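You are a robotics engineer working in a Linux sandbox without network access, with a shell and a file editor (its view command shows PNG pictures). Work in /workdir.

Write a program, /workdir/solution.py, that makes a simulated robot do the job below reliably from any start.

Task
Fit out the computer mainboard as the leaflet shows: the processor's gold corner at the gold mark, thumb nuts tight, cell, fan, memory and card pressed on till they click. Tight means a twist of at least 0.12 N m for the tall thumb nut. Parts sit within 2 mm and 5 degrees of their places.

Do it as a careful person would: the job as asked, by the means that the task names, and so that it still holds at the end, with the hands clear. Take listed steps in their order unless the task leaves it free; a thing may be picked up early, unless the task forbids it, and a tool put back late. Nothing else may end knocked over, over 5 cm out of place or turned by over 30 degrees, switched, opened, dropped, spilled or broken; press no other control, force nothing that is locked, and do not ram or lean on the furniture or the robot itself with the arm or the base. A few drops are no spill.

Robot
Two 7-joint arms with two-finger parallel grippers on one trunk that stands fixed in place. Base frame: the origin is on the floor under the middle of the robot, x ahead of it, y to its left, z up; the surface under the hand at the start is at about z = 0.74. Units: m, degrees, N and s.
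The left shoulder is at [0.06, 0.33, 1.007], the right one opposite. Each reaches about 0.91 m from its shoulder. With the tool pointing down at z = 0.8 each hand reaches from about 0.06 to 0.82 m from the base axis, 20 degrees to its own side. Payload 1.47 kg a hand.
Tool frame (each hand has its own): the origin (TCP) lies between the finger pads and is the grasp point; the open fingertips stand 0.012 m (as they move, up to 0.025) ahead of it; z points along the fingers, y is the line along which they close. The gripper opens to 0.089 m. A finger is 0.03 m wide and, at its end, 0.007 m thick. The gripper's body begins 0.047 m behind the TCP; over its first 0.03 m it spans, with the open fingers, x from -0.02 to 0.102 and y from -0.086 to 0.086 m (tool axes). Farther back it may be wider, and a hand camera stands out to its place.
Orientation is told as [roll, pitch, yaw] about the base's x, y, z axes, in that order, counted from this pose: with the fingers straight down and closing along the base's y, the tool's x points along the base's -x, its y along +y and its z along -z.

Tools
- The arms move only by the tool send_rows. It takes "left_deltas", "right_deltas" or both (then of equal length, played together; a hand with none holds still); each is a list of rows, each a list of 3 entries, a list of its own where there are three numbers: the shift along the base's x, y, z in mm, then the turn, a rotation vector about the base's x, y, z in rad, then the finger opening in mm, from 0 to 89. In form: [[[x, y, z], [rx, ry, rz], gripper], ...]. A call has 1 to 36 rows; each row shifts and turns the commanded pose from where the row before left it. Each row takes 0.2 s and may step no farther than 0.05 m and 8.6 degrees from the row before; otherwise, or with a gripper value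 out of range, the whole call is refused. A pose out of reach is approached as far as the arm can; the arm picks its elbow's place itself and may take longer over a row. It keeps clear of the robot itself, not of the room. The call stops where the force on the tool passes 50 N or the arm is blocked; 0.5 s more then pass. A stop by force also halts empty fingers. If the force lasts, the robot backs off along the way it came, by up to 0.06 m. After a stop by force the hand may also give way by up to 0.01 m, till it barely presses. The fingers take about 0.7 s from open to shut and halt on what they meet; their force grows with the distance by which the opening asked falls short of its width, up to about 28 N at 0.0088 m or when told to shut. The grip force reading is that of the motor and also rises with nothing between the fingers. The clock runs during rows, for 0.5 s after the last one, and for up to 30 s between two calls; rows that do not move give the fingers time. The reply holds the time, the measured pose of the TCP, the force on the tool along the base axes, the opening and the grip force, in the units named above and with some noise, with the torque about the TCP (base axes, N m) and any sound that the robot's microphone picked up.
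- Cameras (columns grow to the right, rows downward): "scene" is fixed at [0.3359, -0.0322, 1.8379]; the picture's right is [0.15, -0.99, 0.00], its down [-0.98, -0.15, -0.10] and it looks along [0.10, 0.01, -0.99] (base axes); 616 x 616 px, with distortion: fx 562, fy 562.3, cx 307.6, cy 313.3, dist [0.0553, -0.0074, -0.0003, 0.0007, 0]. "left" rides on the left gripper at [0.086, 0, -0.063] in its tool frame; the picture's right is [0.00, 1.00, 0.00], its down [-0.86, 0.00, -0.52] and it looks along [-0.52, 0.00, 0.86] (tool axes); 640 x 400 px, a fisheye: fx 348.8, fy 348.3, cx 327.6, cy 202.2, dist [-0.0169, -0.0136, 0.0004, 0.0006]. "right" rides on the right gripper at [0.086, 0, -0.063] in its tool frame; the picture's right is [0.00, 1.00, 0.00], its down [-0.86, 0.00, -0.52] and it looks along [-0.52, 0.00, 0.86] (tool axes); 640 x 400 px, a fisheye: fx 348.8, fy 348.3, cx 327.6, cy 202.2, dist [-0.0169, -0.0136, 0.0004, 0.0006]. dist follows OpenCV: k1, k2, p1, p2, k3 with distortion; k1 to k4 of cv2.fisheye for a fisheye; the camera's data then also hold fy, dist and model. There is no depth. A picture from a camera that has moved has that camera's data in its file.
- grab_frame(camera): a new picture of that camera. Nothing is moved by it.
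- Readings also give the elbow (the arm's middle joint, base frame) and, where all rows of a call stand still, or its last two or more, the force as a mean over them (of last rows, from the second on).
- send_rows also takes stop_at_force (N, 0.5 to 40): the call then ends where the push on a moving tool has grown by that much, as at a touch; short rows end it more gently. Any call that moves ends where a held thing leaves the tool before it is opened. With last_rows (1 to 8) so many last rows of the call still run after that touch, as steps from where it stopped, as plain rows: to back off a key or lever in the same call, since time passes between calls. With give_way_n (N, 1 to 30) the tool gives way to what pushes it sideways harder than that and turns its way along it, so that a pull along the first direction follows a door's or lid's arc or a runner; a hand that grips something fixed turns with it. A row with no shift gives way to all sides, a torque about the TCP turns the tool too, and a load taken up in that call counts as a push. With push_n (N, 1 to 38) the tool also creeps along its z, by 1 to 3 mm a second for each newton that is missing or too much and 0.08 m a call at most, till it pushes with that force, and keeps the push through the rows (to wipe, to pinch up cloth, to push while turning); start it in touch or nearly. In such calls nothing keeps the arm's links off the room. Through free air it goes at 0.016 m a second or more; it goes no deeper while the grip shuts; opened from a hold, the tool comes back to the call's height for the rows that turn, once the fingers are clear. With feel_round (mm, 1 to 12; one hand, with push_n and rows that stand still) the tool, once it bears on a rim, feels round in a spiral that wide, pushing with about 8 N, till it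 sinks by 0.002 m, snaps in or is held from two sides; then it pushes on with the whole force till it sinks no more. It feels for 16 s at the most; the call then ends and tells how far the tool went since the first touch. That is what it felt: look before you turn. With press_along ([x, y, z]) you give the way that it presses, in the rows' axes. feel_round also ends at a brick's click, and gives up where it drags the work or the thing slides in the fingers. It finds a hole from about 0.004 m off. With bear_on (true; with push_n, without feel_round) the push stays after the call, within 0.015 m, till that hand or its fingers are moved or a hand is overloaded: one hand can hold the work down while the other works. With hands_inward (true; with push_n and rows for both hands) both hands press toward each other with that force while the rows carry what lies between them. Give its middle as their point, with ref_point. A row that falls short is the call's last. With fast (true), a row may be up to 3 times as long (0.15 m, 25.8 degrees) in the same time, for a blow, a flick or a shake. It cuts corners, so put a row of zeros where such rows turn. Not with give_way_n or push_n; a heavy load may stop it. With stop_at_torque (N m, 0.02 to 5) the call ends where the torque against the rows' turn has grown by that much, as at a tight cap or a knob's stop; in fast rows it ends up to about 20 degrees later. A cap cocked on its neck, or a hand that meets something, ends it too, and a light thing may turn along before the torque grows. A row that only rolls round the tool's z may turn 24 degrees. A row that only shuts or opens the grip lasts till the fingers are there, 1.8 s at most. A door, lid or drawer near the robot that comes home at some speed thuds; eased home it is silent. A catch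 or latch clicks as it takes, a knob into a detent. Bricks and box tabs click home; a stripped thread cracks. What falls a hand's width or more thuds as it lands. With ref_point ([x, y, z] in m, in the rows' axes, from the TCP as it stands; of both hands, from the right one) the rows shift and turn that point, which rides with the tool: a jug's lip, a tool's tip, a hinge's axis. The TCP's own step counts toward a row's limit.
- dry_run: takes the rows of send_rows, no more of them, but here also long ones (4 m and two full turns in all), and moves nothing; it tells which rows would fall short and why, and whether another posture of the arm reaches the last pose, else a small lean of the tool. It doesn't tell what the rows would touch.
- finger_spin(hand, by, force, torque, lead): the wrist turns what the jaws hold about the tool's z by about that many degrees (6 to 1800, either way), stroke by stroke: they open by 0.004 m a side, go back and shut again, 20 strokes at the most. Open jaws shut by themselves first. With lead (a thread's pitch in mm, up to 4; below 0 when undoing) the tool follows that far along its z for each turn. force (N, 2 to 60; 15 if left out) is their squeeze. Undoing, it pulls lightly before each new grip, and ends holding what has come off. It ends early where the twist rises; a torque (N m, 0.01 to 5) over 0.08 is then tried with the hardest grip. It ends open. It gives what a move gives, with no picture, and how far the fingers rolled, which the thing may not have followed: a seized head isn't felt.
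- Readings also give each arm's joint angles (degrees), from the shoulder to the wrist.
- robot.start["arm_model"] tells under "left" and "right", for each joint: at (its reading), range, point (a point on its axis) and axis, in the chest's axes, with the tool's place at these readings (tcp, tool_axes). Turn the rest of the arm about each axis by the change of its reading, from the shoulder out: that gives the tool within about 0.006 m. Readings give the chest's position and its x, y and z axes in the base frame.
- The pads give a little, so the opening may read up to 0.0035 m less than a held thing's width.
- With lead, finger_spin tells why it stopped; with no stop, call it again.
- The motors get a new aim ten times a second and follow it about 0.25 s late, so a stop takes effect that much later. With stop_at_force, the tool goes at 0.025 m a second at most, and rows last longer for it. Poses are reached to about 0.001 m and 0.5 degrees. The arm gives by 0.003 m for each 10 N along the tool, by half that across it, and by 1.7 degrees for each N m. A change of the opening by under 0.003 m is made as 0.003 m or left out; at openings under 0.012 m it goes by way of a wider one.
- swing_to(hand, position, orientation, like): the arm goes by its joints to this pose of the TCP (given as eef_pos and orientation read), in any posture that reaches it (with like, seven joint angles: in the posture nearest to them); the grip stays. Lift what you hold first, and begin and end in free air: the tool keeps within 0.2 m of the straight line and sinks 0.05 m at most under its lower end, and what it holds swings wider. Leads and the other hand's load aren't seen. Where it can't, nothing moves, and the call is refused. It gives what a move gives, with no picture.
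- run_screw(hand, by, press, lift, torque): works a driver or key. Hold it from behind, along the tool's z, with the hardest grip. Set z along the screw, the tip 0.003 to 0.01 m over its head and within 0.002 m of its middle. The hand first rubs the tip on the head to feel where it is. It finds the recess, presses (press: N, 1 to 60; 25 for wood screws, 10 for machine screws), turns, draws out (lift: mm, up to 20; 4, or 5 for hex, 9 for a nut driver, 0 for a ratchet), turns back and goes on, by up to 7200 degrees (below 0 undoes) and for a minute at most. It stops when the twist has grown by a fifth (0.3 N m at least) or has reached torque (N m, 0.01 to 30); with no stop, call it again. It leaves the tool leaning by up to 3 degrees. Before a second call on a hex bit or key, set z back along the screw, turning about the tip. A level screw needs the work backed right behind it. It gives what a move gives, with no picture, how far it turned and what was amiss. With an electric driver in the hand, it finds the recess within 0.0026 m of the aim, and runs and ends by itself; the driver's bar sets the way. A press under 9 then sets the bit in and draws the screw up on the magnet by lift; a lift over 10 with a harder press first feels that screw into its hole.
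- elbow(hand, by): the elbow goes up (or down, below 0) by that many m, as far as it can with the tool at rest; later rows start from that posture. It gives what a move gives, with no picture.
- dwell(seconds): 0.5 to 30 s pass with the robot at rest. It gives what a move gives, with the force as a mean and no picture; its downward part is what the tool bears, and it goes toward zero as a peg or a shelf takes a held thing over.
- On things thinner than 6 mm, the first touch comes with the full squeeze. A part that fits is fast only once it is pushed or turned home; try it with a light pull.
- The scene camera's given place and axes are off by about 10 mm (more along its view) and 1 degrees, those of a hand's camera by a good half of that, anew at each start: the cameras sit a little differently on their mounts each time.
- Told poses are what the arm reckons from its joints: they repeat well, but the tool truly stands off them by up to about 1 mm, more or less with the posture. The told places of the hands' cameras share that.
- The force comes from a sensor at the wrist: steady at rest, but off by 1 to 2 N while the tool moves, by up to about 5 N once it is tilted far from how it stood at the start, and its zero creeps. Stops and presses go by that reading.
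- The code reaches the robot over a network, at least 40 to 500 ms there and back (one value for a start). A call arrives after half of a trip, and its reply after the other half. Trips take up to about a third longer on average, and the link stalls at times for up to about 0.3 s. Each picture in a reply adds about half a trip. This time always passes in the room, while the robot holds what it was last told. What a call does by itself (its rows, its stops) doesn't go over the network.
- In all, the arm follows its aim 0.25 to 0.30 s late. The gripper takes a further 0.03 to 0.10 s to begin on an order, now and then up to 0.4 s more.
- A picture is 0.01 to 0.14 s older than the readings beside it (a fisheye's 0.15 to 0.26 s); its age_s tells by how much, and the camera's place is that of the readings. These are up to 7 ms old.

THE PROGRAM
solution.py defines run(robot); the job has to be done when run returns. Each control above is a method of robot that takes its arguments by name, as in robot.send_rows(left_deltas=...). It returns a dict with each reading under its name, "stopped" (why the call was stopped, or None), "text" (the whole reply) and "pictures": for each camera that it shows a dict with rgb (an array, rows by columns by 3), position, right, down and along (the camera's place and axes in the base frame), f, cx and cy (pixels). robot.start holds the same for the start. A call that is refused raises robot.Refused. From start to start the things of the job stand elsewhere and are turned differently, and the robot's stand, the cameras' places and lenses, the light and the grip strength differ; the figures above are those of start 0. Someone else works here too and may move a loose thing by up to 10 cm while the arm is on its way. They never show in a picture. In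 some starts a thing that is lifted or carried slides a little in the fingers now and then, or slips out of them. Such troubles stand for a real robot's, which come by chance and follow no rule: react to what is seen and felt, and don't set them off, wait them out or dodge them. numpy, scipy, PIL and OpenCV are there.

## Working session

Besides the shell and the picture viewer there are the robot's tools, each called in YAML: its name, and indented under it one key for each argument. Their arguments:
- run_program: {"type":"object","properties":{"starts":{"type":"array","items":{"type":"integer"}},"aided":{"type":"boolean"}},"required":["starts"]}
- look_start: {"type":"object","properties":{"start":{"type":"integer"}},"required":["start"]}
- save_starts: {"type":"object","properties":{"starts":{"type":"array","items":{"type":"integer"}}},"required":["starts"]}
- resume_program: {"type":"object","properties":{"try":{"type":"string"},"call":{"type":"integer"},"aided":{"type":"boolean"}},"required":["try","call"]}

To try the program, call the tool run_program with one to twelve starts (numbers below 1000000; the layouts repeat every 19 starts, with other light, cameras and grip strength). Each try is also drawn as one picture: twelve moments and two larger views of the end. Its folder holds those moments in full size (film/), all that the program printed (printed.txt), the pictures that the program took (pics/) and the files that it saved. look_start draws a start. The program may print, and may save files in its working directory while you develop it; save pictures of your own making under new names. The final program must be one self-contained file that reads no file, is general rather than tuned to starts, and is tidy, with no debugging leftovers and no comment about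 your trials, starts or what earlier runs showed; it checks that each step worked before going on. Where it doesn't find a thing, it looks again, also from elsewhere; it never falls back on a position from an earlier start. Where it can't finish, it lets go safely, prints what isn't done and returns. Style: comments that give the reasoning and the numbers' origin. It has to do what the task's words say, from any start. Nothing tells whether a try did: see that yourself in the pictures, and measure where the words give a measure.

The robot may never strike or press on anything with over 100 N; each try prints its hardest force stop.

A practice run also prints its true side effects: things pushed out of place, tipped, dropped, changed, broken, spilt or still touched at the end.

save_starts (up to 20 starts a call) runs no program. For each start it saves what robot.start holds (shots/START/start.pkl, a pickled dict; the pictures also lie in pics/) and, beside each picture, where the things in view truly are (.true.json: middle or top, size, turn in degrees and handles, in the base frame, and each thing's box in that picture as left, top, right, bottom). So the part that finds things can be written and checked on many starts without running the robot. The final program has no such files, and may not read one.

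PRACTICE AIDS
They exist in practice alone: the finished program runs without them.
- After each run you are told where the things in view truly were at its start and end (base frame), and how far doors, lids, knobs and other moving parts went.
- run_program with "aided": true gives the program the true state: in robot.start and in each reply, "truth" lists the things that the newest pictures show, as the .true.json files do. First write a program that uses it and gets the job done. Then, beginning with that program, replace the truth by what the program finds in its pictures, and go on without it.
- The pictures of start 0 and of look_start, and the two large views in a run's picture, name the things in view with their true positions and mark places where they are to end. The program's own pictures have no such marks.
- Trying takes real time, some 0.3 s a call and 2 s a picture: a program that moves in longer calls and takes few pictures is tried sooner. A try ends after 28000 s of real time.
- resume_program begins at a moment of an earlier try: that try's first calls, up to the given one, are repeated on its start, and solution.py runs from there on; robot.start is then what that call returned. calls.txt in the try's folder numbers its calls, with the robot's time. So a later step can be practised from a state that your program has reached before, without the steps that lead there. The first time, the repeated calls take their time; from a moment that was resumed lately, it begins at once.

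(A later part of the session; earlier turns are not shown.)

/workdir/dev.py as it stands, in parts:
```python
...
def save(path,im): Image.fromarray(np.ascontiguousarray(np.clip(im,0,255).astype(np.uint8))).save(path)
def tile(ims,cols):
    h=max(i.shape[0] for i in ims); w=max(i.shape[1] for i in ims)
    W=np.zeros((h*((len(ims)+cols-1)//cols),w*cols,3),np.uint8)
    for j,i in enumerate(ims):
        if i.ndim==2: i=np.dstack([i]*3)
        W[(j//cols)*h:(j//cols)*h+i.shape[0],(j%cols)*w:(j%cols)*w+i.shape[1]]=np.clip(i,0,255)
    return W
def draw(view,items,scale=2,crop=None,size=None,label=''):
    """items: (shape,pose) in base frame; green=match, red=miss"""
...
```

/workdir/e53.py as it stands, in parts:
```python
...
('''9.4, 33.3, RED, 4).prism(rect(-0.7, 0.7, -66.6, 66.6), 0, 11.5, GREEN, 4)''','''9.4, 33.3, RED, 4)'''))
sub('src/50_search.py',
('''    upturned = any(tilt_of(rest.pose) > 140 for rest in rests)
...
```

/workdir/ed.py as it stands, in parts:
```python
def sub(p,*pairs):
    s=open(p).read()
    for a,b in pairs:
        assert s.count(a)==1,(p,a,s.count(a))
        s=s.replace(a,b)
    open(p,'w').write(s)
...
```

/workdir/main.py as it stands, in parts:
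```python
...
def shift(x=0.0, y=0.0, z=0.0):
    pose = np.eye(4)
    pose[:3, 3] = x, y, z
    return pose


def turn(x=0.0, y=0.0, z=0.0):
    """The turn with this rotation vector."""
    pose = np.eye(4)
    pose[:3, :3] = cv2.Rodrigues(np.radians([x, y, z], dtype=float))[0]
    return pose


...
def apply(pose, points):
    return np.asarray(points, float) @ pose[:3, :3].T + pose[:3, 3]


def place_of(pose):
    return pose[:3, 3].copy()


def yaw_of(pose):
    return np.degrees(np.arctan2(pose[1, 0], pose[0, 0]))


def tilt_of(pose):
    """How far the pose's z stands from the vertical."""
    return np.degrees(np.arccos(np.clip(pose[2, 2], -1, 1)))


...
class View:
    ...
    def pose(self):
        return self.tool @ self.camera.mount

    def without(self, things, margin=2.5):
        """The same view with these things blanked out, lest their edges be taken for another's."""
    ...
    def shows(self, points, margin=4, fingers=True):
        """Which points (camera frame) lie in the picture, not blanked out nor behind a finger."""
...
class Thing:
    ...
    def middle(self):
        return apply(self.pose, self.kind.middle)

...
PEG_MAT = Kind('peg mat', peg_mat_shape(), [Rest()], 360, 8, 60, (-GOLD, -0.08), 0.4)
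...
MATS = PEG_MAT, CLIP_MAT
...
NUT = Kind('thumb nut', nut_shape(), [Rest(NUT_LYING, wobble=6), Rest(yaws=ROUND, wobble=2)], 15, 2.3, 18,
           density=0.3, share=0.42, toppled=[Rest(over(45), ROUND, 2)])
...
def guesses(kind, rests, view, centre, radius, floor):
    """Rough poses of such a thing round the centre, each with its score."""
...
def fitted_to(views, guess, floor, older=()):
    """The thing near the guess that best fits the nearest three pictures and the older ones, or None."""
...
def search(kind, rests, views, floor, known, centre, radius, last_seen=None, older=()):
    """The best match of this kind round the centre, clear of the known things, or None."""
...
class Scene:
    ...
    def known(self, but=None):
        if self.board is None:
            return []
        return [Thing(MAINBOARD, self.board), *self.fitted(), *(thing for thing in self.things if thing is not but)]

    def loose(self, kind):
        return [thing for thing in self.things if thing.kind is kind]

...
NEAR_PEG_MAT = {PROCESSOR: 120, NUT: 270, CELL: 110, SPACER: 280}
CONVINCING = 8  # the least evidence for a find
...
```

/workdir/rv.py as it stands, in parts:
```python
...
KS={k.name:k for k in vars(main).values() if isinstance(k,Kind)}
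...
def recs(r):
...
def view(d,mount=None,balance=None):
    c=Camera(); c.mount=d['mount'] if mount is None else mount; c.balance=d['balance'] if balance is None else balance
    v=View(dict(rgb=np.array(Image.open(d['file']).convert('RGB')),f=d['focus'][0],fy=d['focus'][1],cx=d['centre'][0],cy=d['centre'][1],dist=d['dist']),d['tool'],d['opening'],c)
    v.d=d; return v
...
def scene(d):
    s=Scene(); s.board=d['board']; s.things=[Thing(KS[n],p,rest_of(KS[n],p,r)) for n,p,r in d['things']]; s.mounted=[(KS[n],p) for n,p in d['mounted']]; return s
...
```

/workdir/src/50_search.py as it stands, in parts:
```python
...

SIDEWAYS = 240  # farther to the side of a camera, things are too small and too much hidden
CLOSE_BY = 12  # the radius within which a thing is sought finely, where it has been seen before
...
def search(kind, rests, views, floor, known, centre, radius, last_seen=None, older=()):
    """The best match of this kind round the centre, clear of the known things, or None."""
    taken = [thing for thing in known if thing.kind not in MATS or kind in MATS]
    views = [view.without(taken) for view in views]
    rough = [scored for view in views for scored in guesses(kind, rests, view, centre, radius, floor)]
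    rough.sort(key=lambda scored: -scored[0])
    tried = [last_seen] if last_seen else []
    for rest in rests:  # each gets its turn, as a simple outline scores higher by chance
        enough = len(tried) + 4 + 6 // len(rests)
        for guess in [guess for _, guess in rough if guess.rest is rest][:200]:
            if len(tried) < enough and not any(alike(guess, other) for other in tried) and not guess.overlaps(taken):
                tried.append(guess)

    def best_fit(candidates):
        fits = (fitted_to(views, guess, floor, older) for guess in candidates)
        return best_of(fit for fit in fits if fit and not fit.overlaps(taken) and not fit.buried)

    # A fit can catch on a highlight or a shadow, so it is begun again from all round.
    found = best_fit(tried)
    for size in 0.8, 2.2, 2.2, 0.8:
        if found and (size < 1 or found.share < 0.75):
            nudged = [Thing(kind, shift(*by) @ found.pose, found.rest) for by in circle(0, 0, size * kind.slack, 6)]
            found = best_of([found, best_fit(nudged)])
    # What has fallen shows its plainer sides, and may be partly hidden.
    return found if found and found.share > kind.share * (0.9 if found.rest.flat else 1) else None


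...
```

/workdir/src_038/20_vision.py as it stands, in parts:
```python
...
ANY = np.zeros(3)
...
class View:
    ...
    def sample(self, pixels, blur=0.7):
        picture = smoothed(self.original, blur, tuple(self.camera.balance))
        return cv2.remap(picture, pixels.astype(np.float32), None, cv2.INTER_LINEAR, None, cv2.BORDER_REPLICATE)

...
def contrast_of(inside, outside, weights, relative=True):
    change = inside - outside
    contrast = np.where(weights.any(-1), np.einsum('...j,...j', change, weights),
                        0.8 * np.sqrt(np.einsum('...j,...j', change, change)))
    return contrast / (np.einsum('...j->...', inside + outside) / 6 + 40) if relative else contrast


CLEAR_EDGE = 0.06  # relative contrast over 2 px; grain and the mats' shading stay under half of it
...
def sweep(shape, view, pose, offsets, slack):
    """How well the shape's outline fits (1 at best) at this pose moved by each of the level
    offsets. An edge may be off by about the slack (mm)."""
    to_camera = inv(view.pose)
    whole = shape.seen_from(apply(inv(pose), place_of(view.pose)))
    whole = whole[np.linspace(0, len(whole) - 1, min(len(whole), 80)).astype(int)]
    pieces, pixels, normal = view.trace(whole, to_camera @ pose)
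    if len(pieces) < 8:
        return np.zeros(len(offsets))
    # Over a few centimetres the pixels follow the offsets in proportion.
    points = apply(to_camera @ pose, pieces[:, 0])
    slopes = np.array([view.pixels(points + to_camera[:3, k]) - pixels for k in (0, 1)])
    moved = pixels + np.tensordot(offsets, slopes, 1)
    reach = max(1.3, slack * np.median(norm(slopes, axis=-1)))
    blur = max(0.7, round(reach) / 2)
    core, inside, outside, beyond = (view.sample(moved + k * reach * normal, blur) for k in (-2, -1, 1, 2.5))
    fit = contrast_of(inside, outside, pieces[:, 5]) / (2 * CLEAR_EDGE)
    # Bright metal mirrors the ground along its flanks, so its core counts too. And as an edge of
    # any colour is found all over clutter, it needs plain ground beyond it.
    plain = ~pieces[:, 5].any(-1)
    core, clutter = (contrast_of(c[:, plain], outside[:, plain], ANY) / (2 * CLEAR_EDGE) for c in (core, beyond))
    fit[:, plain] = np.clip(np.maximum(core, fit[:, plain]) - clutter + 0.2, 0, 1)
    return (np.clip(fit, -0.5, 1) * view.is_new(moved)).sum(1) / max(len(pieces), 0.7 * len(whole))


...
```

```bash
cd /workdir && grep -n -A14 "def nut_shape" src/30_models.py; sed -n 1,110p src/70_plan.py; cat devrun.py
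```

```text
84:def nut_shape():
85-    shape = Shape(*disc(4.9, 0, 33), *disc(8.85, 33, 45))
86-    shape.add(Shape().patch(circle(0, 0, 2.4, 8), 0, DARK), over(0))
87-    return shape.prism(circle(0, 0, 4.9, 16), 0, 33, ANY).prism(circle(0, 0, 8.85), 33, 45, ANY)
88-
89-
90-def stick_shape():
91-    shape = Shape(box(-3.4, 3.4, -63.5, 63.5, 9.3, 33.5), box(-0.7, 0.7, -66.5, 66.5, 0, 12))
92-    shape.prism(rect(-3.3, 3.3, -63.4, 51.8), 9.4, 33.3, RED, 4)
93-    shape.prism(rect(-3.4, 3.4, 51.8, 63.4), 9.3, 33.5, LIGHT, 1.5)
94-    face = Shape().patch(rect(-30, 30, 15.5, 27.9), 3.4, -RED, 3).patch(rect(-64.7, 64.7, 0.5, 3.5), 0.7, GOLD, 5)
95-    return shape.add(face, turn(z=90) @ turn(x=90)).add(face, turn(z=-90) @ turn(x=90))
96-
97-
98-def card_shape():


# ---------------------------------------------------------------------------
# What is where, and how a part gets to its place
# ---------------------------------------------------------------------------


class Scene:
    def __init__(self):
        self.board = None
        self.things = []  # all that lies about
        self.mounted = []  # the kind of each fitted part, and its pose on the board
        self.snags = []  # the tool's poses at which a grip has failed

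    def fitted(self):
        return [Thing(kind, self.board @ place) for kind, place in self.mounted]

    def known(self, but=None):
        if self.board is None:
            return []
        return [Thing(MAINBOARD, self.board), *self.fitted(), *(thing for thing in self.things if thing is not but)]

    def loose(self, kind):
        return [thing for thing in self.things if thing.kind is kind]

    def solids(self, but=None):
        table = solids(shift(z=TABLE_Z), [box(-2000, 2000, -2000, 2000, -1000, 0)])
        return np.concatenate([table, *(thing.solids for thing in self.known(but))])

    def floor(self, place):
        """The height of the table, board, mat or pedestal at this place. Pegs and clips carry nothing."""
        z = TABLE_Z + TRAY * (np.abs(apply(inv(self.board), [*place[:2], TABLE_Z])[:2]).max() < 96)
        for mat in (thing for thing in self.things if thing.kind in MATS):
            x, y, _ = apply(inv(mat.pose), [*place[:2], TABLE_Z])
            for low, high in mat.kind.shape.boxes:
                if min((high - low)[:2]) > 11 and low[0] - 2 < x < high[0] + 2 and low[1] - 2 < y < high[1] + 2:
                    z = max(z, TABLE_Z + high[2])
        return z

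    def perch(self, z):
        """A floor that is raised to this height, for what is propped up on other things."""
        return lambda place: max(z, self.floor(place))

    def sunk(self, thing):
        """How deep the thing seems to stick in the table or in the board's tray."""
        return -gaps(thing.solids, self.solids()[:2]).min()

    def settle(self, thing):
        """Corrects what the pictures tell badly of a part: its tilt, which side is up, and its height."""
        kind, rest = thing.kind, thing.rest
        if rest.flat:
            support = shift(*thing.foot) @ turn(z=yaw_of(thing.pose @ inv(rest.pose)))
            flat = fitted_to([], Thing(kind, support @ rest.pose, rest.flat), self.floor, thing.views)
            if flat and flat.share > thing.share - 0.07:
                thing.pose = flat.pose
        upright = thing.pose[2, 2] > 0
        if rest.flat and kind in SHOWS_TOP and abs(rest.pose[2, 2]) > 0.9 and SHOWS_TOP[kind](thing) != upright:
            rests = kind.propped if rest.propped else kind.fallen
            thing.pose, thing.rest = thing.pose @ over(2 * kind.middle[2]), rests[int(upright)]
        thing.pose = shift(z=np.clip(self.sunk(thing) - 0.3, 0, 4)) @ thing.pose
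        return thing


def effort(arm, tools, boxes, obstacles):
    """How awkward each of these tool poses is for work from above; infinite where impossible."""
    cost = np.full(len(tools), np.inf)
    upright = np.flatnonzero((tools[:, 2, 2] < -0.65) & (np.abs(tools[:, 2, 1]) < 0.25))
    if not len(upright):
        return cost
    tools = tools[upright]
    # The arm also has to come in from above, and to have some reach left for corrections.
    above = tools.copy()
    above[:, :3, 3] += 6 * unit((tools[:, :3, 3] - arm.chain.shoulder) * [1, 1, 0]) + HOVER * UP
    joints = arm.chain.solve([tools, above]).reshape(2, -1, 7)
    stretched = np.maximum(40 - joints[..., 3].min(0), 0) / 15
    wound_up = np.maximum(np.abs(joints[0, :, 6]) - 100, 0) / 50
    room = gaps(solids(tools, boxes), obstacles, 4).min(1)
    tight = np.sum((4 - room) ** 2, 1) / 4
    # The wrist keeps clear of the other arm, and of the wall on the right.
    wrists = tools[:, :2, 3] - 250 * tools[:, :2, 2]
    barred = (room.min(1) < 0) | (wrists[:, 1] < np.minimum(tools[:, 1, 3], -350) - 20)
    for name, parking in PARKING.items():
        barred |= (name != arm.name) & (norm(wrists - parking[:2, 3], axis=1) < 220)
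    askew = 15 * np.abs(tools[:, 2, 1])
    cost[upright] = np.where(barred | np.isnan(stretched), np.inf, stretched + wound_up + tight + askew)
    return cost


def choices(arms, kind, poses, grips, obstacles, releasing=False, snags=()):
    """For each arm and grip that can do it, the least effort to hold a part at one of these
    poses, and that pose, turned by whichever of the part's symmetries suits."""
    poses = (np.array(poses)[:, None] @ kind.turns).reshape(-1, 4, 4)
    best = {}
    for arm, grip in itertools.product(arms, grips):
        tools = poses @ grip.pose
        cost = effort(arm, tools, gripper(grip.release if releasing else grip.open, grip.width), obstacles)
        for snag in snags:  # what has failed is rather tried from another side
            cost += 3 * ((norm(tools[:, :3, 3] - place_of(snag), axis=1) < 15) & (tools[:, :3, 1] @ snag[:3, 1] > 0.85))
        if np.isfinite(cost.min()):
            best[arm, grip] = cost.min() + grip.cost, poses[cost.argmin()]
    return best


def meeting(giver, offer, taker, hold, kind, obstacles):
    """The effort of the easiest hand-over, and the part's pose at it as the giver's grip and as
    the taker's counts it. The tools lean equally to both sides, each towards its own arm."""
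    holds = kind.turns @ hold.pose
    giving = solids(offer.pose, gripper(offer.open, offer.width))
    room = gaps(solids(holds, gripper(hold.open, hold.width)), giving, 10).min((1, 2))
    best = np.inf, None, None
"""Development wrapper: runs the concatenated sources with logging, and can let parts fall on purpose."""
import os
os.environ['OMP_NUM_THREADS']='1'; os.environ['OPENBLAS_NUM_THREADS']='1'
import glob,sys,types,pickle,time,traceback,functools,json
import numpy as np, cv2
cv2.setNumThreads(1)
np.set_printoptions(precision=1,suppress=True,linewidth=200)
SRC=''.join(open(f).read() for f in sorted(glob.glob('/workdir/src/*.py')))
open('snapshot.py','w').write(SRC)
M=types.ModuleType('main'); sys.modules['main']=M; exec(compile(SRC,os.path.abspath('snapshot.py'),'exec'),M.__dict__)
from main import *
from rec import Rec,log
CFG=json.load(open('/workdir/inject.json'))
try: START=int(os.getcwd().split('start')[-1].split('_')[0])
except ValueError: START=0
RNG=np.random.default_rng(START+CFG.get('seed',0))
NAMES={PROCESSOR:'processor',CELL:'coin cell',SPACER:'nylon spacer',SINK:'finned heat sink',NUT:'tall thumb nut',FAN:'square fan',STICK:'memory stick',CARD:'network card'}
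S=types.SimpleNamespace(r=None,job=None,last=None,stack=[],views=[],drop=None,tightened=0)
def ps(p): return '%s yaw %.1f tilt %.1f'%(place_of(p).round(1),yaw_of(p),tilt_of(p))
def tr(thing):
    T=[t for t in S.r.truth or [] if t['name']==NAMES.get(thing.kind)]
    if not T: return ''
    t=min(T,key=lambda t:norm(np.multiply(t['centre'],1000)-thing.middle))
    return ' TRUE-mid %s tilt %s yaw %s'%((np.multiply(t['centre'],1000)-thing.middle).round(1),t.get('tilt'),t.get('yaw'))
def ri(t): return (t.kind.rests+t.kind.fallen+t.kind.propped).index(t.rest)
def ts(t): return 'None' if t is None else '%s %s share %.2f ev %.0f rest %d%s'%(t.kind.name,ps(t.pose),t.share,t.evidence,ri(t),'B'*t.rest.propped)+tr(t)
def gi(kind,g): return GRIPS[kind].index(g) if g in GRIPS[kind] else -1
def gname(kind,g): return '%s(%s w%.0f c%.1f)'%('g%d'%gi(kind,g) if gi(kind,g)>=0 else 'CLUTCH','FOSM'[g.use],g.width,g.cost)
def wrap(owner,name,before=None,after=None):
    f=getattr(owner,name)
    @functools.wraps(f)
    def g(*a,**k):
        S.stack.append(name); t=time.process_time()
        try:
            if before: before(*a,**k)
            r=f(*a,**k)
        finally: S.stack.pop()
        S.cpu=time.process_time()-t
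        if after: after(r,*a,**k)
        return r
    setattr(owner,name,g)
def keep(r,*a,**k): S.last=r
def seen(v,arm):
    j=S.job
    d=dict(n=S.r.n,arm=arm.name,tool=v.tool,pose=arm.pose,opening=v.opening,mount=arm.camera.mount,balance=arm.camera.balance,stack=list(S.stack),truth=S.r.truth,focus=v.focus,centre=v.centre,dist=v.dist,
        board=j.scene.board,loads={a.name:(a.load.kind.name,a.load.pose,gi(a.load.kind,a.grip),a.pose,a.opening) for a in j.arms if a.load},
        things=[(t.kind.name,t.pose,ri(t)) for t in j.scene.things],mounted=[(k.name,p) for k,p in j.scene.mounted])
    with open('views.pkl','ab') as f: pickle.dump(d,f)

# ---- staged mishaps
swing=Arm.swing
def dropping_swing(arm,joints):
    if arm.load and S.drop is not None and 'put_down' not in S.stack:
        goal=arm.chain.forward(joints[None])[0][0]
        if S.drop[0]=='any' or norm(goal[:2,3]-S.job.scene.board[:2,3])<130:
            part=S.drop[1]; S.drop=None; kind=arm.load.kind
            if swing(arm,arm.joints+part*(joints-arm.joints)):
                on=(unit((place_of(goal)-place_of(arm.pose))*[1,1,0])*8*(part<0.9)).tolist()
                log('@ DROP',kind.name,'at',place_of(inv(S.job.scene.board)@arm.held.pose))
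                S.r.send_rows(**{arm.name+'_deltas':[[on,[0,0,0],arm.jaws]]+[[on,[0,0,0],min(arm.grip.width+20,88)]]*4})
                arm.aim=shift(*np.multiply(on,5))@arm.aim
                arm.send(arm.still(4))
    return swing(arm,joints)
Arm.swing=dropping_swing
pick=Job.pick_up
def pick_and_drop(j,thing,plan):
    pick(j,thing,plan); arm=plan.arm; mode=CFG.get('stage',{}).get(thing.kind.name)
    if 'stage_n' in CFG:
        S.stage=CFG['stage_n']>0 and not plan.handover and plan.final; CFG['stage_n']-=S.stage
    if not mode or not S.stage: return
    S.stage=False; a=RNG.uniform(0,2*np.pi)
    if mode[0]=='lift':
        off=RNG.uniform(*mode[1:3]); arm.move(shift(off*np.cos(a),off*np.sin(a),-HOVER+mode[3])@arm.aim,pace=10)
    else:
        spot=free_spots(j.scene,None)[int(RNG.integers(0,6))]; tool=hand(0,mode[1])
        tool=shift(*spot-apply(tool@arm.load.pose,thing.kind.middle))@tool
        low=min(heights(arm.solids_at(tool))[0]); tool=shift(z=TABLE_Z+2-low)@tool
        j.travel(arm,shift(z=30)@tool); arm.move(tool,pace=5)
    log('@ DROP',thing.kind.name,'at',place_of(arm.held.pose))
    S.r.send_rows(**{arm.name+'_deltas':[[[0,0,0],[0,0,0],min(arm.grip.width+24,88)]]*4+[[[0,0,10],[0,0,0],min(arm.grip.width+24,88)]]*4})
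    arm.aim=shift(z=40)@arm.aim; arm.send(arm.still(4))
Job.pick_up=pick_and_drop
fit=Job.fit
def fit_or_skip(j,kind):
    S.stage=True
    p=CFG.get('p',0); p=p.get(kind.name,p.get('*',0)) if isinstance(p,dict) else p
    S.drop=(('board',RNG.uniform(0.45,1)) if RNG.random()<CFG.get('board',0.7) else ('any',RNG.uniform(0.1,0.7))) if RNG.random()<p else None
    try: fit(j,kind)
    except Unfinished as e:
        if not CFG.get('skip'): raise
        log('@ GIVEUP',kind.name,e); j.withdraw(); j.free[kind].pop(); j.lost.clear(); j.doubted=[]
        for t in j.scene.loose(kind)[len(j.free[kind]):]:
            t.kind=copy.copy(kind); j.scene.things.remove(t); t.kind=kind; j.scene.mounted.append((kind,inv(j.scene.board)@t.pose))
Job.fit=fit_or_skip
if 'order' in CFG:
    def work(j):
        for arm in reversed(j.arms): j.calibrate(arm)
        j.survey(SURVEY)
        for name,count in CFG['order'][START%len(CFG['order'])]:
            kind=[k for k in SEATS if k.name==name][0]; j.board_views=j.look_over_board()
            for _ in range(count): j.fit(kind)
    Job.work=work
tighten=Job.tighten
def some_tighten(j,home):
    if S.tightened>=CFG.get('tighten',99): return True
    r=tighten(j,home); S.tightened+=bool(r); return r
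Job.tighten=some_tighten

wrap(M,'adjust',after=keep); wrap(Arm,'look',after=seen)
wrap(M,'polish',after=lambda r,c,*a:log('@ polish',ps(r[0]),'%.2f'%r[1],place_of(inv(STATED_MOUNT)@c.mount)))
wrap(Job,'touch_table',after=lambda r,*a:log('@ table %.2f'%r))
wrap(Job,'calibrate',before=lambda j,a:log('@ calibrate',a.name))
wrap(Job,'note',after=lambda r,j,t:log('@ note',r,ts(t)) if t else None)
wrap(Job,'find',after=lambda r,j,k,*a:log('@ find',k.name,r,'%.0fs'%S.cpu) if not r or S.cpu>10 else None)
wrap(Job,'find_on_board',after=lambda r,j,k:log('@ find_on_board',k.name,r,'%.0fs'%S.cpu))
wrap(Job,'look_over_board')
wrap(Job,'survey',before=lambda j,p:log('@ survey',len(p)))
wrap(Job,'seek',before=lambda j,t:log('@ seek',t.kind.name,t.middle))
def chosen(r,j,kind):
    t,p=r; kind=t.kind
    if p is None: return log('@ PLAN NUDGE',ts(t),'%.0fs'%S.cpu)
    log('@ PLAN',kind.name,t.middle,p.arm.name,gname(kind,p.grip),'> '+gname(kind,p.handover[0]) if p.handover else '','' if p.final else 'STAGE','cost %.1f'%p.cost,'to',place_of(inv(j.scene.board)@p.goal),'%.0fs'%S.cpu,time.strftime('%H:%M:%S'))
wrap(Job,'choose',after=chosen)
wrap(Job,'examine',after=lambda r,j,a,t,h:log('@ examine',ts(r),'moved',r.middle-t.middle,'%.0fs'%S.cpu))
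wrap(Job,'sight_board',after=lambda r,j,a,v:log('@ board',ps(j.scene.board),'%.2f of %d'%(share(S.last[1]),S.last[1][0][0]),S.last[0]))
def before_load(j,a,*v): S.before=a.load.pose
def after_load(r,j,a,*v):
    pads=shift(z=tip_z(a.grip.width)-4); d=inv(pads)@a.load.pose@inv(S.before)@pads
    n,m=matches(v[0],a.load.kind.shape,inv(a.camera.mount)@a.load.pose)
    log('@ load%d'%len(v),place_of(d),np.degrees(turn_between(np.eye(4),d)),'%d/%d'%(m,n),'foot',ps(inv(j.scene.board)@a.held.pose),tr(a.held))
wrap(Job,'sight_load',before=before_load,after=after_load)
wrap(Arm,'take_hold',after=lambda r,a,t,g:log('@ hold',r,'%.1f of %.1f'%(a.opening,g.width),place_of(a.load.pose@g.pose) if r else ''))
def foot(a): return ps(inv(S.job.scene.board)@a.held.pose) if a.load else ''
wrap(Arm,'press',before=lambda a,l:log('@ press from',foot(a)),after=lambda r,a,l:log('@ pressed',r,foot(a)))
wrap(Arm,'release',before=lambda a,o:log('@ release',foot(a)))
wrap(Arm,'steer',after=lambda r,a,p,**k:log('@ lowered',r,foot(a)) if 'insert' in S.stack and k.get('stop_at_force') else None)
wrap(Job,'stroke_for',after=lambda r,j,n:log('@ stroke',r[0].name,gname(NUT,r[1]),len(r[2])))
wrap(Job,'shows_at_home',after=lambda r,j,a,k,p:log('@ IN PLACE',k.name,r,S.last[0],'%d/%d'%tuple(S.last[1][0][::-1]),tr(Thing(k,j.scene.board@p))))
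wrap(Job,'attempt',after=lambda r,j,k:log('@ DONE',k.name) if r else None)
wrap(Job,'tighten',after=lambda r,*a:log('@ tightened',r))
M.ATTEMPTS=CFG.get('attempts',30)+CFG.get('stage_n',0)
M.print=lambda *a:log('@ PRINT',*a)
for n in ('pick_up','hand_over','put_down','insert','press_cell','tighten','show_load','nudge'): wrap(Job,n,before=lambda *a,n=n:log('@',n))
def told(e,*a): Exception.__init__(e,*a); log('@ setback',*a)
Setback.__init__=told
init=Job.__init__
def new(j,robot): S.job=j; init(j,robot)
Job.__init__=new
def run(robot):
    S.r=Rec(robot); t=time.time(); pickle.dump({k:v for k,v in robot.start.items() if k!='pictures'},open('start.pkl','wb'))
    try: M.run(S.r)
    except Exception: log('@ CRASH',traceback.format_exc()); print(traceback.format_exc()[-600:])
    log('@ END left:',{k.name:len(f) for k,f in S.job.free.items() if f},'calls',S.r.n,'%.0f s wall, %.0f s cpu'%(time.time()-t,time.process_time()),'%d MB'%(__import__('resource').getrusage(0).ru_maxrss/1024))
wrap(Job,'has_slid',after=lambda r,*a:log('@ SLID') if r else None)
```

```bash
cd /workdir && cat > k56.py <<'E'
from rv import *
R=recs('39_274'); S=[i for i,d in enumerate(R) if d['stack']==['survey']][:11]; V=[view(R[i]) for i in S]
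d=R[S[-1]]
import re
s=Scene(); s.board=d['board']
s.things=[Thing(PEG_MAT,shift(630.3,331.3,739.9)@turn(z=-101.5))]
P=np.array([683,440,748.])
v=view(R[12])
for r in (12,40,100):
    g=sorted(guesses(NUT,NUT.rests,v,P,r,s.floor),key=lambda x:-x[0])
    print(r,[(round(a,2),t.middle.round(),round(yaw_of(t.pose))) for a,t in g[:5]])
    f=search(NUT,NUT.rests,[v],s.floor,s.known(),P,r); print(f and (f.share,f.evidence,f.middle,tilt_of(f.pose)))
ims=[]
for a,t in g[:6]:
    f=fitted_to([v],t,s.floor); print(a,f and (f.share,f.evidence,f.middle,tilt_of(f.pose)))
    ims.append(draw(v,[(NUT.shape,t.pose)],crop=15,size=300))
    if f: ims.append(draw(v,[(NUT.shape,f.pose)],crop=15,size=300,label='fit'))
print([t for t in R[12]['truth'] if 'nut' in t['name']])
save('v/a.png',tile(ims,4))
E
python3 k56.py
```

```text
12 [(np.float64(0.81), array([684., 441., 748.]), -110), (np.float64(0.8), array([684., 441., 748.]), -114), (np.float64(0.73), array([682., 434., 748.]), -110), (np.float64(0.71), array([688., 443., 748.]), -100), (np.float64(0.7), array([677., 434., 748.]), -100)]
(np.float64(0.8258249813242586), np.float64(36.195223636670875), array([684.23, 441.06, 747.95]), np.float64(79.19404855265392))
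40 [(np.float64(0.9), array([687., 420., 752.]), 176), (np.float64(0.86), array([691., 420., 752.]), 167), (np.float64(0.85), array([697., 416., 752.]), 176), (np.float64(0.85), array([691., 420., 752.]), -174), (np.float64(0.84), array([677., 437., 748.]), -100)]
(np.float64(0.4800370142358177), np.float64(12.603109195808681), array([660.3 , 431.93, 747.66]), np.float64(79.64806557107734))
100 [(np.float64(0.9), array([689., 419., 752.]), 176), (np.float64(0.86), array([693., 422., 752.]), 167), (np.float64(0.84), array([689., 419., 752.]), -174), (np.float64(0.84), array([672., 353., 766.]), 0), (np.float64(0.83), array([675., 346., 752.]), 74)]
(np.float64(0.510647660766035), np.float64(15.174403504346937), array([678.12, 347.34, 751.43]), np.float64(85.81030158587784))
0.898641049683172 None
0.8570431399614684 (np.float64(0.5086430265783688), np.float64(13.219583966799291), array([693.57, 423.41, 752.4 ]), np.float64(82.34538296863138))
0.8408136530609542 None
0.837090281586965 (np.float64(0.4039568372644566), np.float64(4.437410235867393), array([673.27, 351.19, 766.5 ]), np.float64(0.30428685490748486))
0.8329434042571524 (np.float64(0.5005795765718875), np.float64(14.32868443203854), array([678.26, 347.37, 751.06]), np.float64(84.81000678869854))
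0.8284628142585813 None
[{'name': 'tall thumb nut', 'centre': [0.683, 0.44, 0.75], 'size': [0.018, 0.018, 0.045], 'yaw': 72.0, 'tilt': 78, 'foot_top_z': [0.736, 0.763]}, {'name': 'tall thumb nut', 'centre': [0.672, 0.335, 0.752], 'size': [0.018, 0.018, 0.045], 'yaw': -107.0, 'tilt': 83, 'foot_top_z': [0.74, 0.763]}, {'name': 'tall thumb nut', 'centre': [0.633, 0.307, 0.755], 'size': [0.018, 0.018, 0.045], 'yaw': -11.0, 'tilt': 94, 'foot_top_z': [0.744, 0.765]}, {'name': 'tall thumb nut', 'centre': [0.701, 0.256, 0.752], 'size': [0.018, 0.018, 0.045], 'yaw': -107.0, 'tilt': 83, 'foot_top_z': [0.74, 0.763]}]
```

View /workdir/v/a.png

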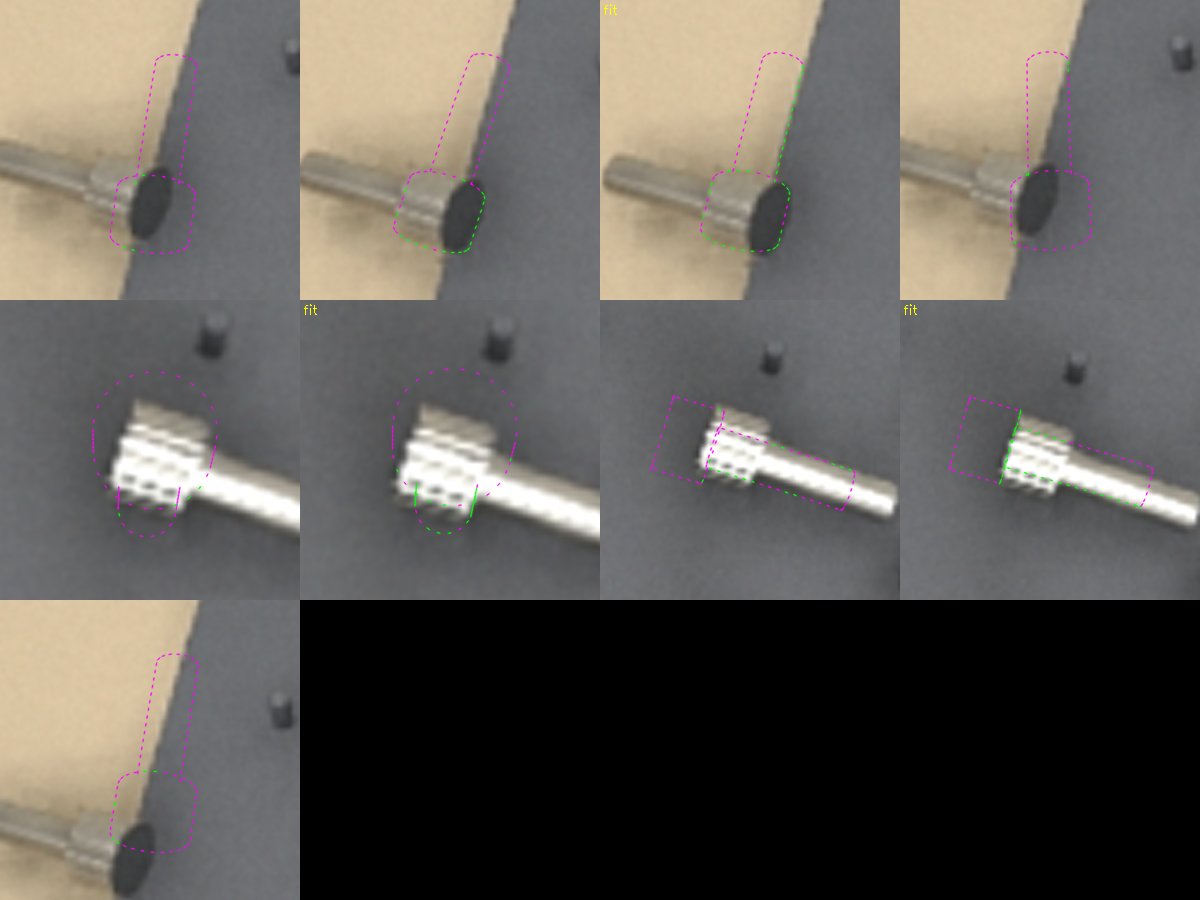

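```bash
cd /workdir && cat > k57.py <<'E'
from rv import *
out=[]
for p in sorted(glob.glob('runs/*/views.pkl')):
    r=p.split('/')[1].replace('_start','_')
    try:
        R=recs(r)
    except Exception as e: continue
    S=[d for d in R if d['stack']==['survey']][:11]
    if len(S)==11 and S[0].get('truth') and 'balance' in S[0] and 'things' in S[0]: out.append(r)
print(len(out),*out)
E
python3 k57.py; du -sh runs; df -h /workdir | tail -1
```

```text
75 023_1 023_14 023_3 024_100 024_101 024_104 024_105 024_108 024_109 024_110 024_111 024_112 024_113 024_96 024_97 025_109 025_111 025_113 025_97 026_191 026_195 026_196 026_199 026_200 026_204 026_205 026_206 026_207 026_208 027_195 027_199 027_206 027_208 028_192 028_193 028_197 028_202 029_211 029_212 029_217 029_222 030_213 030_220 031_228 031_229 031_230 031_231 031_232 031_235 031_236 031_239 031_240 031_241 032_108 032_206 032_208 032_228 032_229 032_230 032_231 032_232 032_235 032_236 032_240 032_97 037_0 037_1 037_2 037_3 037_4 037_5 037_6 037_7 039_274 039_278
7.5G	runs
/dev/vda        252G  9.1G   73G  12% /
```

```bash
cd /workdir && cat > k58.py <<'E'
from rv import *
# one part at a time, from one picture only, with all the other things known
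kind=KS[sys.argv[1]]; NAMES={'thumb nut':'tall thumb nut','spacer':'nylon spacer','cell':'coin cell','memory stick':'memory stick'}
RUNS='024_100 024_101 024_104 024_105 024_108 024_109 024_110 024_111 024_112 024_113 024_96 024_97 026_191 026_195 026_196 026_199 026_200 026_204 026_205 026_206 026_207 026_208 028_192 028_193 028_197 028_202 029_211 029_212 029_217 029_222 030_213 030_220 031_228 031_229 031_230 031_231 031_232 031_235 031_236 031_239 031_240 031_241'.split()
part=int(sys.argv[2]); every=int(sys.argv[3]) if len(sys.argv)>3 else 2
if len(sys.argv)>4: exec(sys.argv[4])
n=ok=0; t0=time.process_time(); bad=[]; sh=[]
for r in RUNS[part::every]:
    R=recs(r); S=[i for i,d in enumerate(R) if d['stack']==['survey']][:11]; V=[view(R[i]) for i in S]
    s=scene(R[S[-1]+1]); T=[np.multiply(t['centre'],1000) for i in S for t in R[i]['truth'] or [] if t['name']==NAMES[kind.name]]
    mat=s.loose(PEG_MAT)[0]
    for thing in s.loose(kind):
        if min(norm(p-thing.middle) for p in T)>7: continue
        vs=[v for v in V if v.shows(apply(inv(v.pose),thing.points)).all() and norm(v.pose[:2,3]-thing.middle[:2])<220]
        if not vs: continue
        v=vs[n%len(vs)]; n+=1
        f=search(kind,kind.rests,[v],s.floor,s.known(but=thing),place_of(mat.pose),NEAR_PEG_MAT.get(kind,700))
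        good=f and f.evidence>CONVINCING and norm(f.middle-thing.middle)<5
        ok+=bool(good)
        if good: sh.append(f.share)
        else: bad.append((r,S[V.index(v)],thing.middle.round().tolist(),f and (round(f.share,2),round(f.evidence),round(norm(f.middle-thing.middle)))))
print(ok,'of',n,'%.1f s each'%((time.process_time()-t0)/n),np.percentile(sh,[2,10,50]))
for b in bad: print(*b)
E
(python3 k58.py "thumb nut" 0 > /tmp/a0 &  sleep 3; python3 k58.py "thumb nut" 1 > /tmp/a1; wait); cat /tmp/a0 /tmp/a1
```

```text
72 of 82 1.2 s each [0.51 0.6  0.69]
024_112 11 [831.0, 391.0, 748.0] (np.float64(0.56), 19, 6)
026_196 11 [707.0, 525.0, 748.0] (np.float64(0.72), 26, 16)
026_200 12 [680.0, 220.0, 750.0] None
028_192 10 [750.0, 172.0, 750.0] (np.float64(0.57), 20, 13)
028_192 12 [724.0, 353.0, 748.0] (np.float64(0.69), 32, 6)
028_197 10 [779.0, 165.0, 749.0] (np.float64(0.72), 32, 5)
029_211 12 [724.0, 352.0, 749.0] (np.float64(0.67), 30, 6)
031_230 12 [720.0, 354.0, 753.0] (np.float64(0.52), 12, 21)
031_232 12 [683.0, 318.0, 748.0] (np.float64(0.62), 23, 6)
031_240 12 [683.0, 410.0, 749.0] (np.float64(0.7), 28, 6)
74 of 83 1.1 s each [0.55 0.6  0.73]
024_105 11 [690.0, 301.0, 747.0] (np.float64(0.55), 11, 35)
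024_105 11 [681.0, 221.0, 750.0] (np.float64(0.55), 11, 114)
024_109 12 [713.0, 256.0, 751.0] (np.float64(0.48), 8, 198)
024_109 11 [799.0, 398.0, 748.0] (np.float64(0.61), 21, 7)
026_195 12 [745.0, 326.0, 749.0] (np.float64(0.5), 9, 245)
026_204 11 [713.0, 257.0, 750.0] None
028_193 10 [794.0, 266.0, 747.0] (np.float64(0.59), 19, 6)
031_235 10 [782.0, 268.0, 750.0] (np.float64(0.7), 27, 6)
031_241 10 [647.0, 215.0, 751.0] (np.float64(0.55), 16, 6)
```

```bash
cd /workdir && cat > k59.py <<'E'
from rv import *
L=[('026_196',11,(707,525,748)),('026_200',12,(680,220,750)),('028_192',10,(750,172,750)),('031_230',12,(720,354,753)),('024_105',11,(690,301,747)),('024_105',11,(681,221,750)),('024_109',12,(713,256,751)),('026_195',12,(745,326,749)),('026_204',11,(713,257,750)),('031_240',12,(683,410,749)),('028_192',12,(724,353,748)),('031_235',10,(782,268,750))]
ims=[]
for r,i,p in L:
    R=recs(r); S=[i for i,d in enumerate(R) if d['stack']==['survey']][:11]; v=view(R[i]); s=scene(R[S[-1]+1])
    th=min(s.loose(NUT),key=lambda t:norm(t.middle-p))
    f=search(NUT,NUT.rests,[v],s.floor,s.known(but=th),th.foot,12)
    g=sorted(guesses(NUT,NUT.rests,v.without([t for t in s.known(but=th) if t.kind not in MATS]),place_of(s.loose(PEG_MAT)[0].pose),270,s.floor),key=lambda x:-x[0])
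    k=[(j,round(a,2)) for j,(a,t) in enumerate(g) if norm(t.middle-th.middle)<6 and t.pose[:3,2]@th.pose[:3,2]>0.94][:1]
    print(r,f and (round(f.share,2),round(f.evidence),round(norm(f.middle-th.middle),1)),k,len(g),round(g[0][0],2))
    ims.append(draw(v,[(NUT.shape,(f or th).pose)],crop=15,size=300,label=r))
save('v/a.png',tile(ims,4))
E
python3 k59.py
```

```text
026_196 (np.float64(0.71), 34, np.float64(0.8)) [(19, np.float64(0.85))] 800 0.95
026_200 (np.float64(0.81), 34, np.float64(2.1)) [] 1080 0.9
028_192 (np.float64(0.79), 38, np.float64(2.1)) [(0, np.float64(0.95))] 840 0.95
031_230 (np.float64(0.71), 33, np.float64(2.4)) [] 1080 0.93
024_105 (np.float64(0.55), 16, np.float64(3.3)) [(1, np.float64(0.92))] 480 0.93
024_105 (np.float64(0.86), 38, np.float64(2.3)) [(29, np.float64(0.85))] 480 0.98
024_109 (np.float64(0.83), 37, np.float64(1.6)) [(46, np.float64(0.78))] 1200 0.91
026_195 (np.float64(0.66), 28, np.float64(2.9)) [(8, np.float64(0.86))] 1360 0.92
026_204 (np.float64(0.95), 46, np.float64(3.0)) [(25, np.float64(0.83))] 680 0.94
031_240 (np.float64(0.7), 28, np.float64(6.0)) [(10, np.float64(0.84))] 1320 0.91
028_192 (np.float64(0.69), 32, np.float64(6.0)) [(5, np.float64(0.9))] 960 0.92
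031_235 (np.float64(0.72), 29, np.float64(6.4)) [(0, np.float64(0.95))] 680 0.95
```

View /workdir/v/a.png

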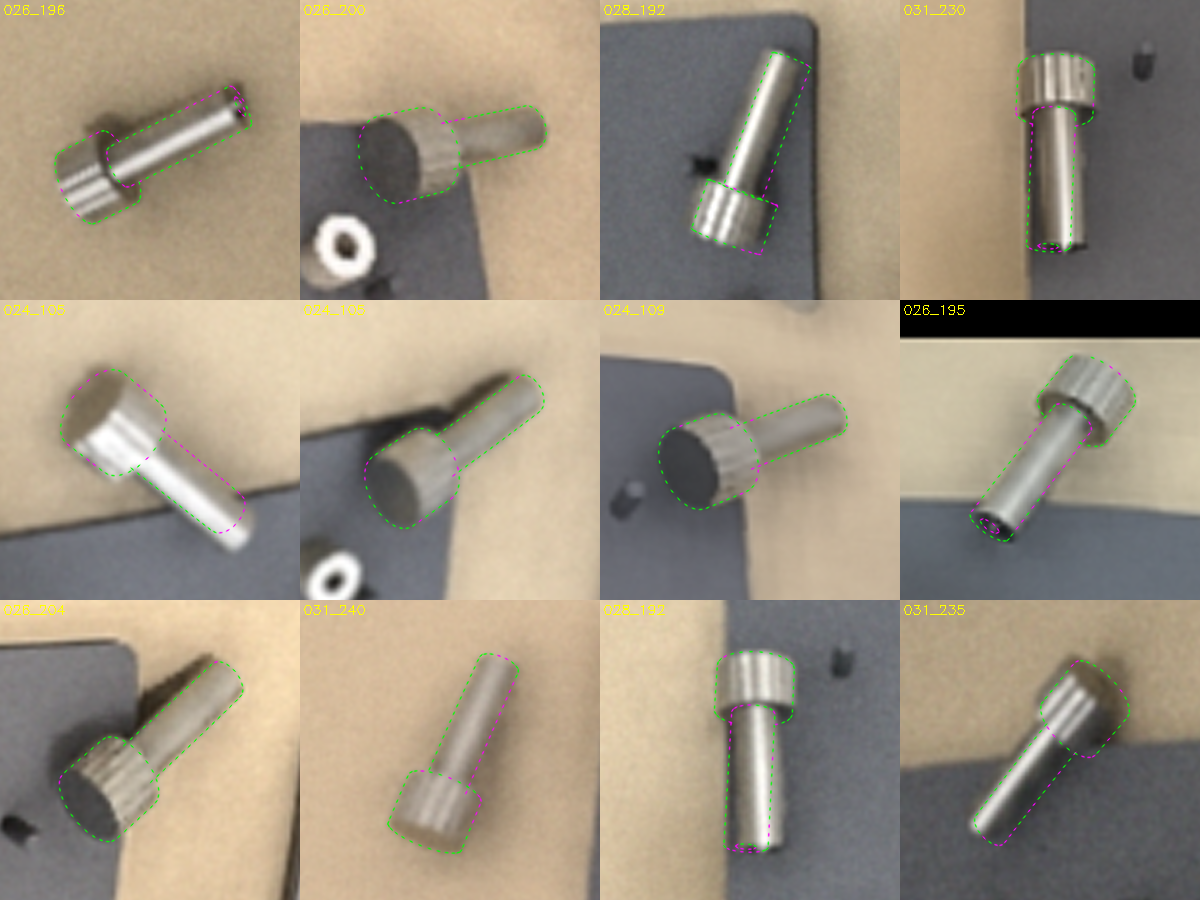

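```bash
cd /workdir && grep -n "ANY" src/30_models.py src/45_calibrate.py | head; cat ed.py; cp -r src /tmp/src_before; python3 - <<'E'
from ed import sub
sub('src/20_vision.py',("""    core, inside, outside, beyond = (view.sample(moved + k * reach * normal, blur) for k in (-2, -1, 1, 2.5))
""","""    across, core, inside, outside, beyond = (view.sample(moved + k * reach * normal, blur) for k in (-5.5, -2, -1, 1, 2.5))
"""),("""    plain = ~pieces[:, 5].any(-1)
    core, clutter = (contrast_of(c[:, plain], outside[:, plain], ANY) / (2 * CLEAR_EDGE) for c in (core, beyond))
""","""    plain = ~pieces[:, 5].any(-1)
    ground = np.clip(core, np.minimum(across, outside), np.maximum(across, outside))
    core, clutter = (contrast_of(a[:, plain], b[:, plain], ANY) / (2 * CLEAR_EDGE) for a, b in ((core, ground), (beyond, outside)))
"""))
E
cat > b58.sh <<'E'
(python3 k58.py "$1" 0 2 "$2" > /tmp/a0 &  sleep 3; python3 k58.py "$1" 1 2 "$2" > /tmp/a1; wait); cat /tmp/a0 /tmp/a1 | sed 's/np.float64//g'
E
chmod +x b58.sh; sed -i 's/norm(f.middle-thing.middle)<5/norm(f.middle-thing.middle)<7.5/' k58.py; ./b58.sh "thumb nut" pass
```

```text
src/30_models.py:48:    shape.add(Shape().patch(square(0, 0, 18.75), 0, ANY), over(0))
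src/30_models.py:54:    face = Shape().patch(circle(0, 0, 10.1), 3.2, ANY)
src/30_models.py:59:    end = Shape().patch(circle(0, 0, 6.05, 16), 12, ANY).patch(circle(0, 0, 2.7, 16), 12, DARK)
src/30_models.py:60:    return Shape(*disc(6, 0, 12)).add(end, np.eye(4)).add(end, over(12)).prism(circle(0, 0, 6, 16), 0, 12, ANY, 3)
src/30_models.py:64:    shape = Shape(box(-28, 28, -28, 28, 0, 33.6)).prism(rect(-27.6, 27.6, -28, 28), 6.3, 33.6, ANY, 4)
src/30_models.py:68:    corner.patch(circle(37.5, 37.5, 2.95, 12), 6.3, ANY).patch(circle(37.5, 37.5, 7, 16), 6.3, ANY)
src/30_models.py:87:    return shape.prism(circle(0, 0, 4.9, 16), 0, 33, ANY).prism(circle(0, 0, 8.85), 33, 45, ANY)
def sub(p,*pairs):
    s=open(p).read()
    for a,b in pairs:
        assert s.count(a)==1,(p,a,s.count(a))
        s=s.replace(a,b)
    open(p,'w').write(s)
def between(p,a,b,new):
    s=open(p).read(); i=s.index(a); j=s.index(b,i); open(p,'w').write(s[:i]+new+s[j:])
74 of 82 1.4 s each [0.52 0.6  0.69]
024_108 12 [593.0, 176.0, 752.0] ((0.55), 17, 8)
024_110 10 [761.0, 173.0, 748.0] ((0.49), 10, 14)
024_112 11 [740.0, 340.0, 750.0] ((0.58), 14, 12)
026_196 11 [707.0, 525.0, 748.0] ((0.72), 26, 16)
026_200 11 [820.0, 350.0, 747.0] ((0.53), 10, 138)
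026_200 12 [680.0, 220.0, 750.0] None
028_192 10 [750.0, 172.0, 750.0] ((0.57), 20, 13)
029_211 11 [724.0, 273.0, 753.0] ((0.46), 11, 26)
81 of 83 1.3 s each [0.52 0.6  0.72]
024_105 11 [690.0, 301.0, 747.0] ((0.55), 11, 35)
024_109 12 [713.0, 256.0, 751.0] ((0.47), 10, 9)
```

```bash
cd /workdir && python3 - <<'E'
from ed import sub
sub('src/50_search.py',("enough = len(tried) + 4 + 6 // len(rests)","enough = len(tried) + (4 + MORE // len(rests))"),("for size in 0.8, 2.2, 2.2, 0.8:","for size in NUDGES:"),("SIDEWAYS = 240","MORE=6;NUDGES=0.8,2.2,2.2,0.8\nSIDEWAYS = 240"))
E
./b58.sh "thumb nut" "main.MORE=40"; echo; ./b58.sh "thumb nut" "main.NUDGES=0.8,5,2.2,2.2,0.8"
```

```text
74 of 82 1.6 s each [0.51 0.6  0.69]
024_110 10 [761.0, 173.0, 748.0] ((0.49), 10, 14)
024_112 11 [740.0, 340.0, 750.0] ((0.58), 14, 12)
026_196 11 [707.0, 525.0, 748.0] ((0.72), 26, 16)
026_200 12 [680.0, 220.0, 750.0] ((0.45), 10, 18)
028_192 10 [750.0, 172.0, 750.0] ((0.57), 20, 13)
029_211 11 [724.0, 273.0, 753.0] ((0.48), 11, 18)
031_236 12 [676.0, 334.0, 750.0] ((0.77), 32, 106)
031_236 12 [635.0, 308.0, 750.0] ((0.77), 32, 141)
82 of 83 1.5 s each [0.55 0.61 0.73]
024_113 11 [734.0, 309.0, 750.0] ((0.49), 11, 24)

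75 of 82 1.3 s each [0.52 0.6  0.69]
024_108 12 [593.0, 176.0, 752.0] ((0.55), 17, 8)
024_110 10 [761.0, 173.0, 748.0] ((0.51), 12, 18)
024_112 11 [740.0, 340.0, 750.0] ((0.58), 14, 12)
026_196 11 [707.0, 525.0, 748.0] ((0.72), 26, 16)
026_200 11 [820.0, 350.0, 747.0] ((0.53), 10, 138)
028_192 10 [750.0, 172.0, 750.0] ((0.57), 20, 13)
029_211 11 [724.0, 273.0, 753.0] ((0.46), 11, 26)
82 of 83 1.3 s each [0.56 0.6  0.73]
024_105 11 [690.0, 301.0, 747.0] ((0.46), 10, 20)
```

```bash
cd /workdir && cat > k59.py <<'E'
from rv import *
main.MORE=40
L=[('024_110',10,(761,173,748)),('024_112',11,(740,340,750)),('026_196',11,(707,525,748)),('026_200',12,(680,220,750)),('028_192',10,(750,172,750)),('029_211',11,(724,273,753)),('031_236',12,(676,334,750)),('024_113',11,(734,309,750))]
ims=[]
for r,i,p in L:
    R=recs(r); S=[i for i,d in enumerate(R) if d['stack']==['survey']][:11]; v=view(R[i]); s=scene(R[S[-1]+1])
    th=min(s.loose(NUT),key=lambda t:norm(t.middle-p))
    f=search(NUT,NUT.rests,[v],s.floor,s.known(but=th),th.foot,12)
    w=search(NUT,NUT.rests,[v],s.floor,s.known(but=th),place_of(s.loose(PEG_MAT)[0].pose),270)
    g=sorted(guesses(NUT,NUT.rests,v.without([t for t in s.known(but=th) if t.kind not in MATS]),place_of(s.loose(PEG_MAT)[0].pose),270,s.floor),key=lambda x:-x[0])
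    k=[(j,round(a,2)) for j,(a,t) in enumerate(g) if norm(t.middle-th.middle)<6 and t.pose[:3,2]@th.pose[:3,2]>0.94][:1]
    print(r,f and (round(f.share,2),round(f.evidence),round(norm(f.middle-th.middle),1)),k,len(g),round(g[0][0],2), w.middle-th.middle,tilt_of(w.pose))
    ims.append(draw(v,[(NUT.shape,(f or th).pose)],crop=25,size=300,label=r))
    ims.append(draw(v,[(NUT.shape,w.pose)],crop=25,size=300,label='wide'))
save('v/a.png',tile(ims,4))
E
python3 k59.py | sed 's/np.float64//g'
```

```text
024_110 ((0.68), 28, (1.1)) [(1, (0.9))] 800 0.92 [-0.63 -1.16 14.29] 1.750107436858907
024_112 ((0.82), 41, (1.4)) [(4, (0.82))] 1080 0.91 [-8.3   8.41 -2.57] 83.30450234894137
026_196 ((0.71), 33, (0.8)) [(6, (0.81))] 800 0.91 [ 4.7  -4.23 14.42] 1.890501210787632
026_200 ((0.81), 34, (2.0)) [] 1080 0.76 [-17.02   5.15   1.18] 80.1987028201654
028_192 ((0.79), 38, (1.8)) [(1, (0.9))] 840 0.9 [11.54 -5.28  0.72] 90.74288228184383
029_211 ((0.5), 15, (1.0)) [(3, (0.83))] 800 0.87 [-13.47 -11.61  -1.16] 81.34054300384314
031_236 ((0.61), 22, (1.9)) [(0, (0.93))] 1400 0.93 [  8.21 105.77  -1.62] 78.96907940814161
024_113 ((0.53), 15, (1.7)) [(0, (0.88))] 800 0.88 [ 2.54 23.32 -2.33] 86.68592659930924
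```

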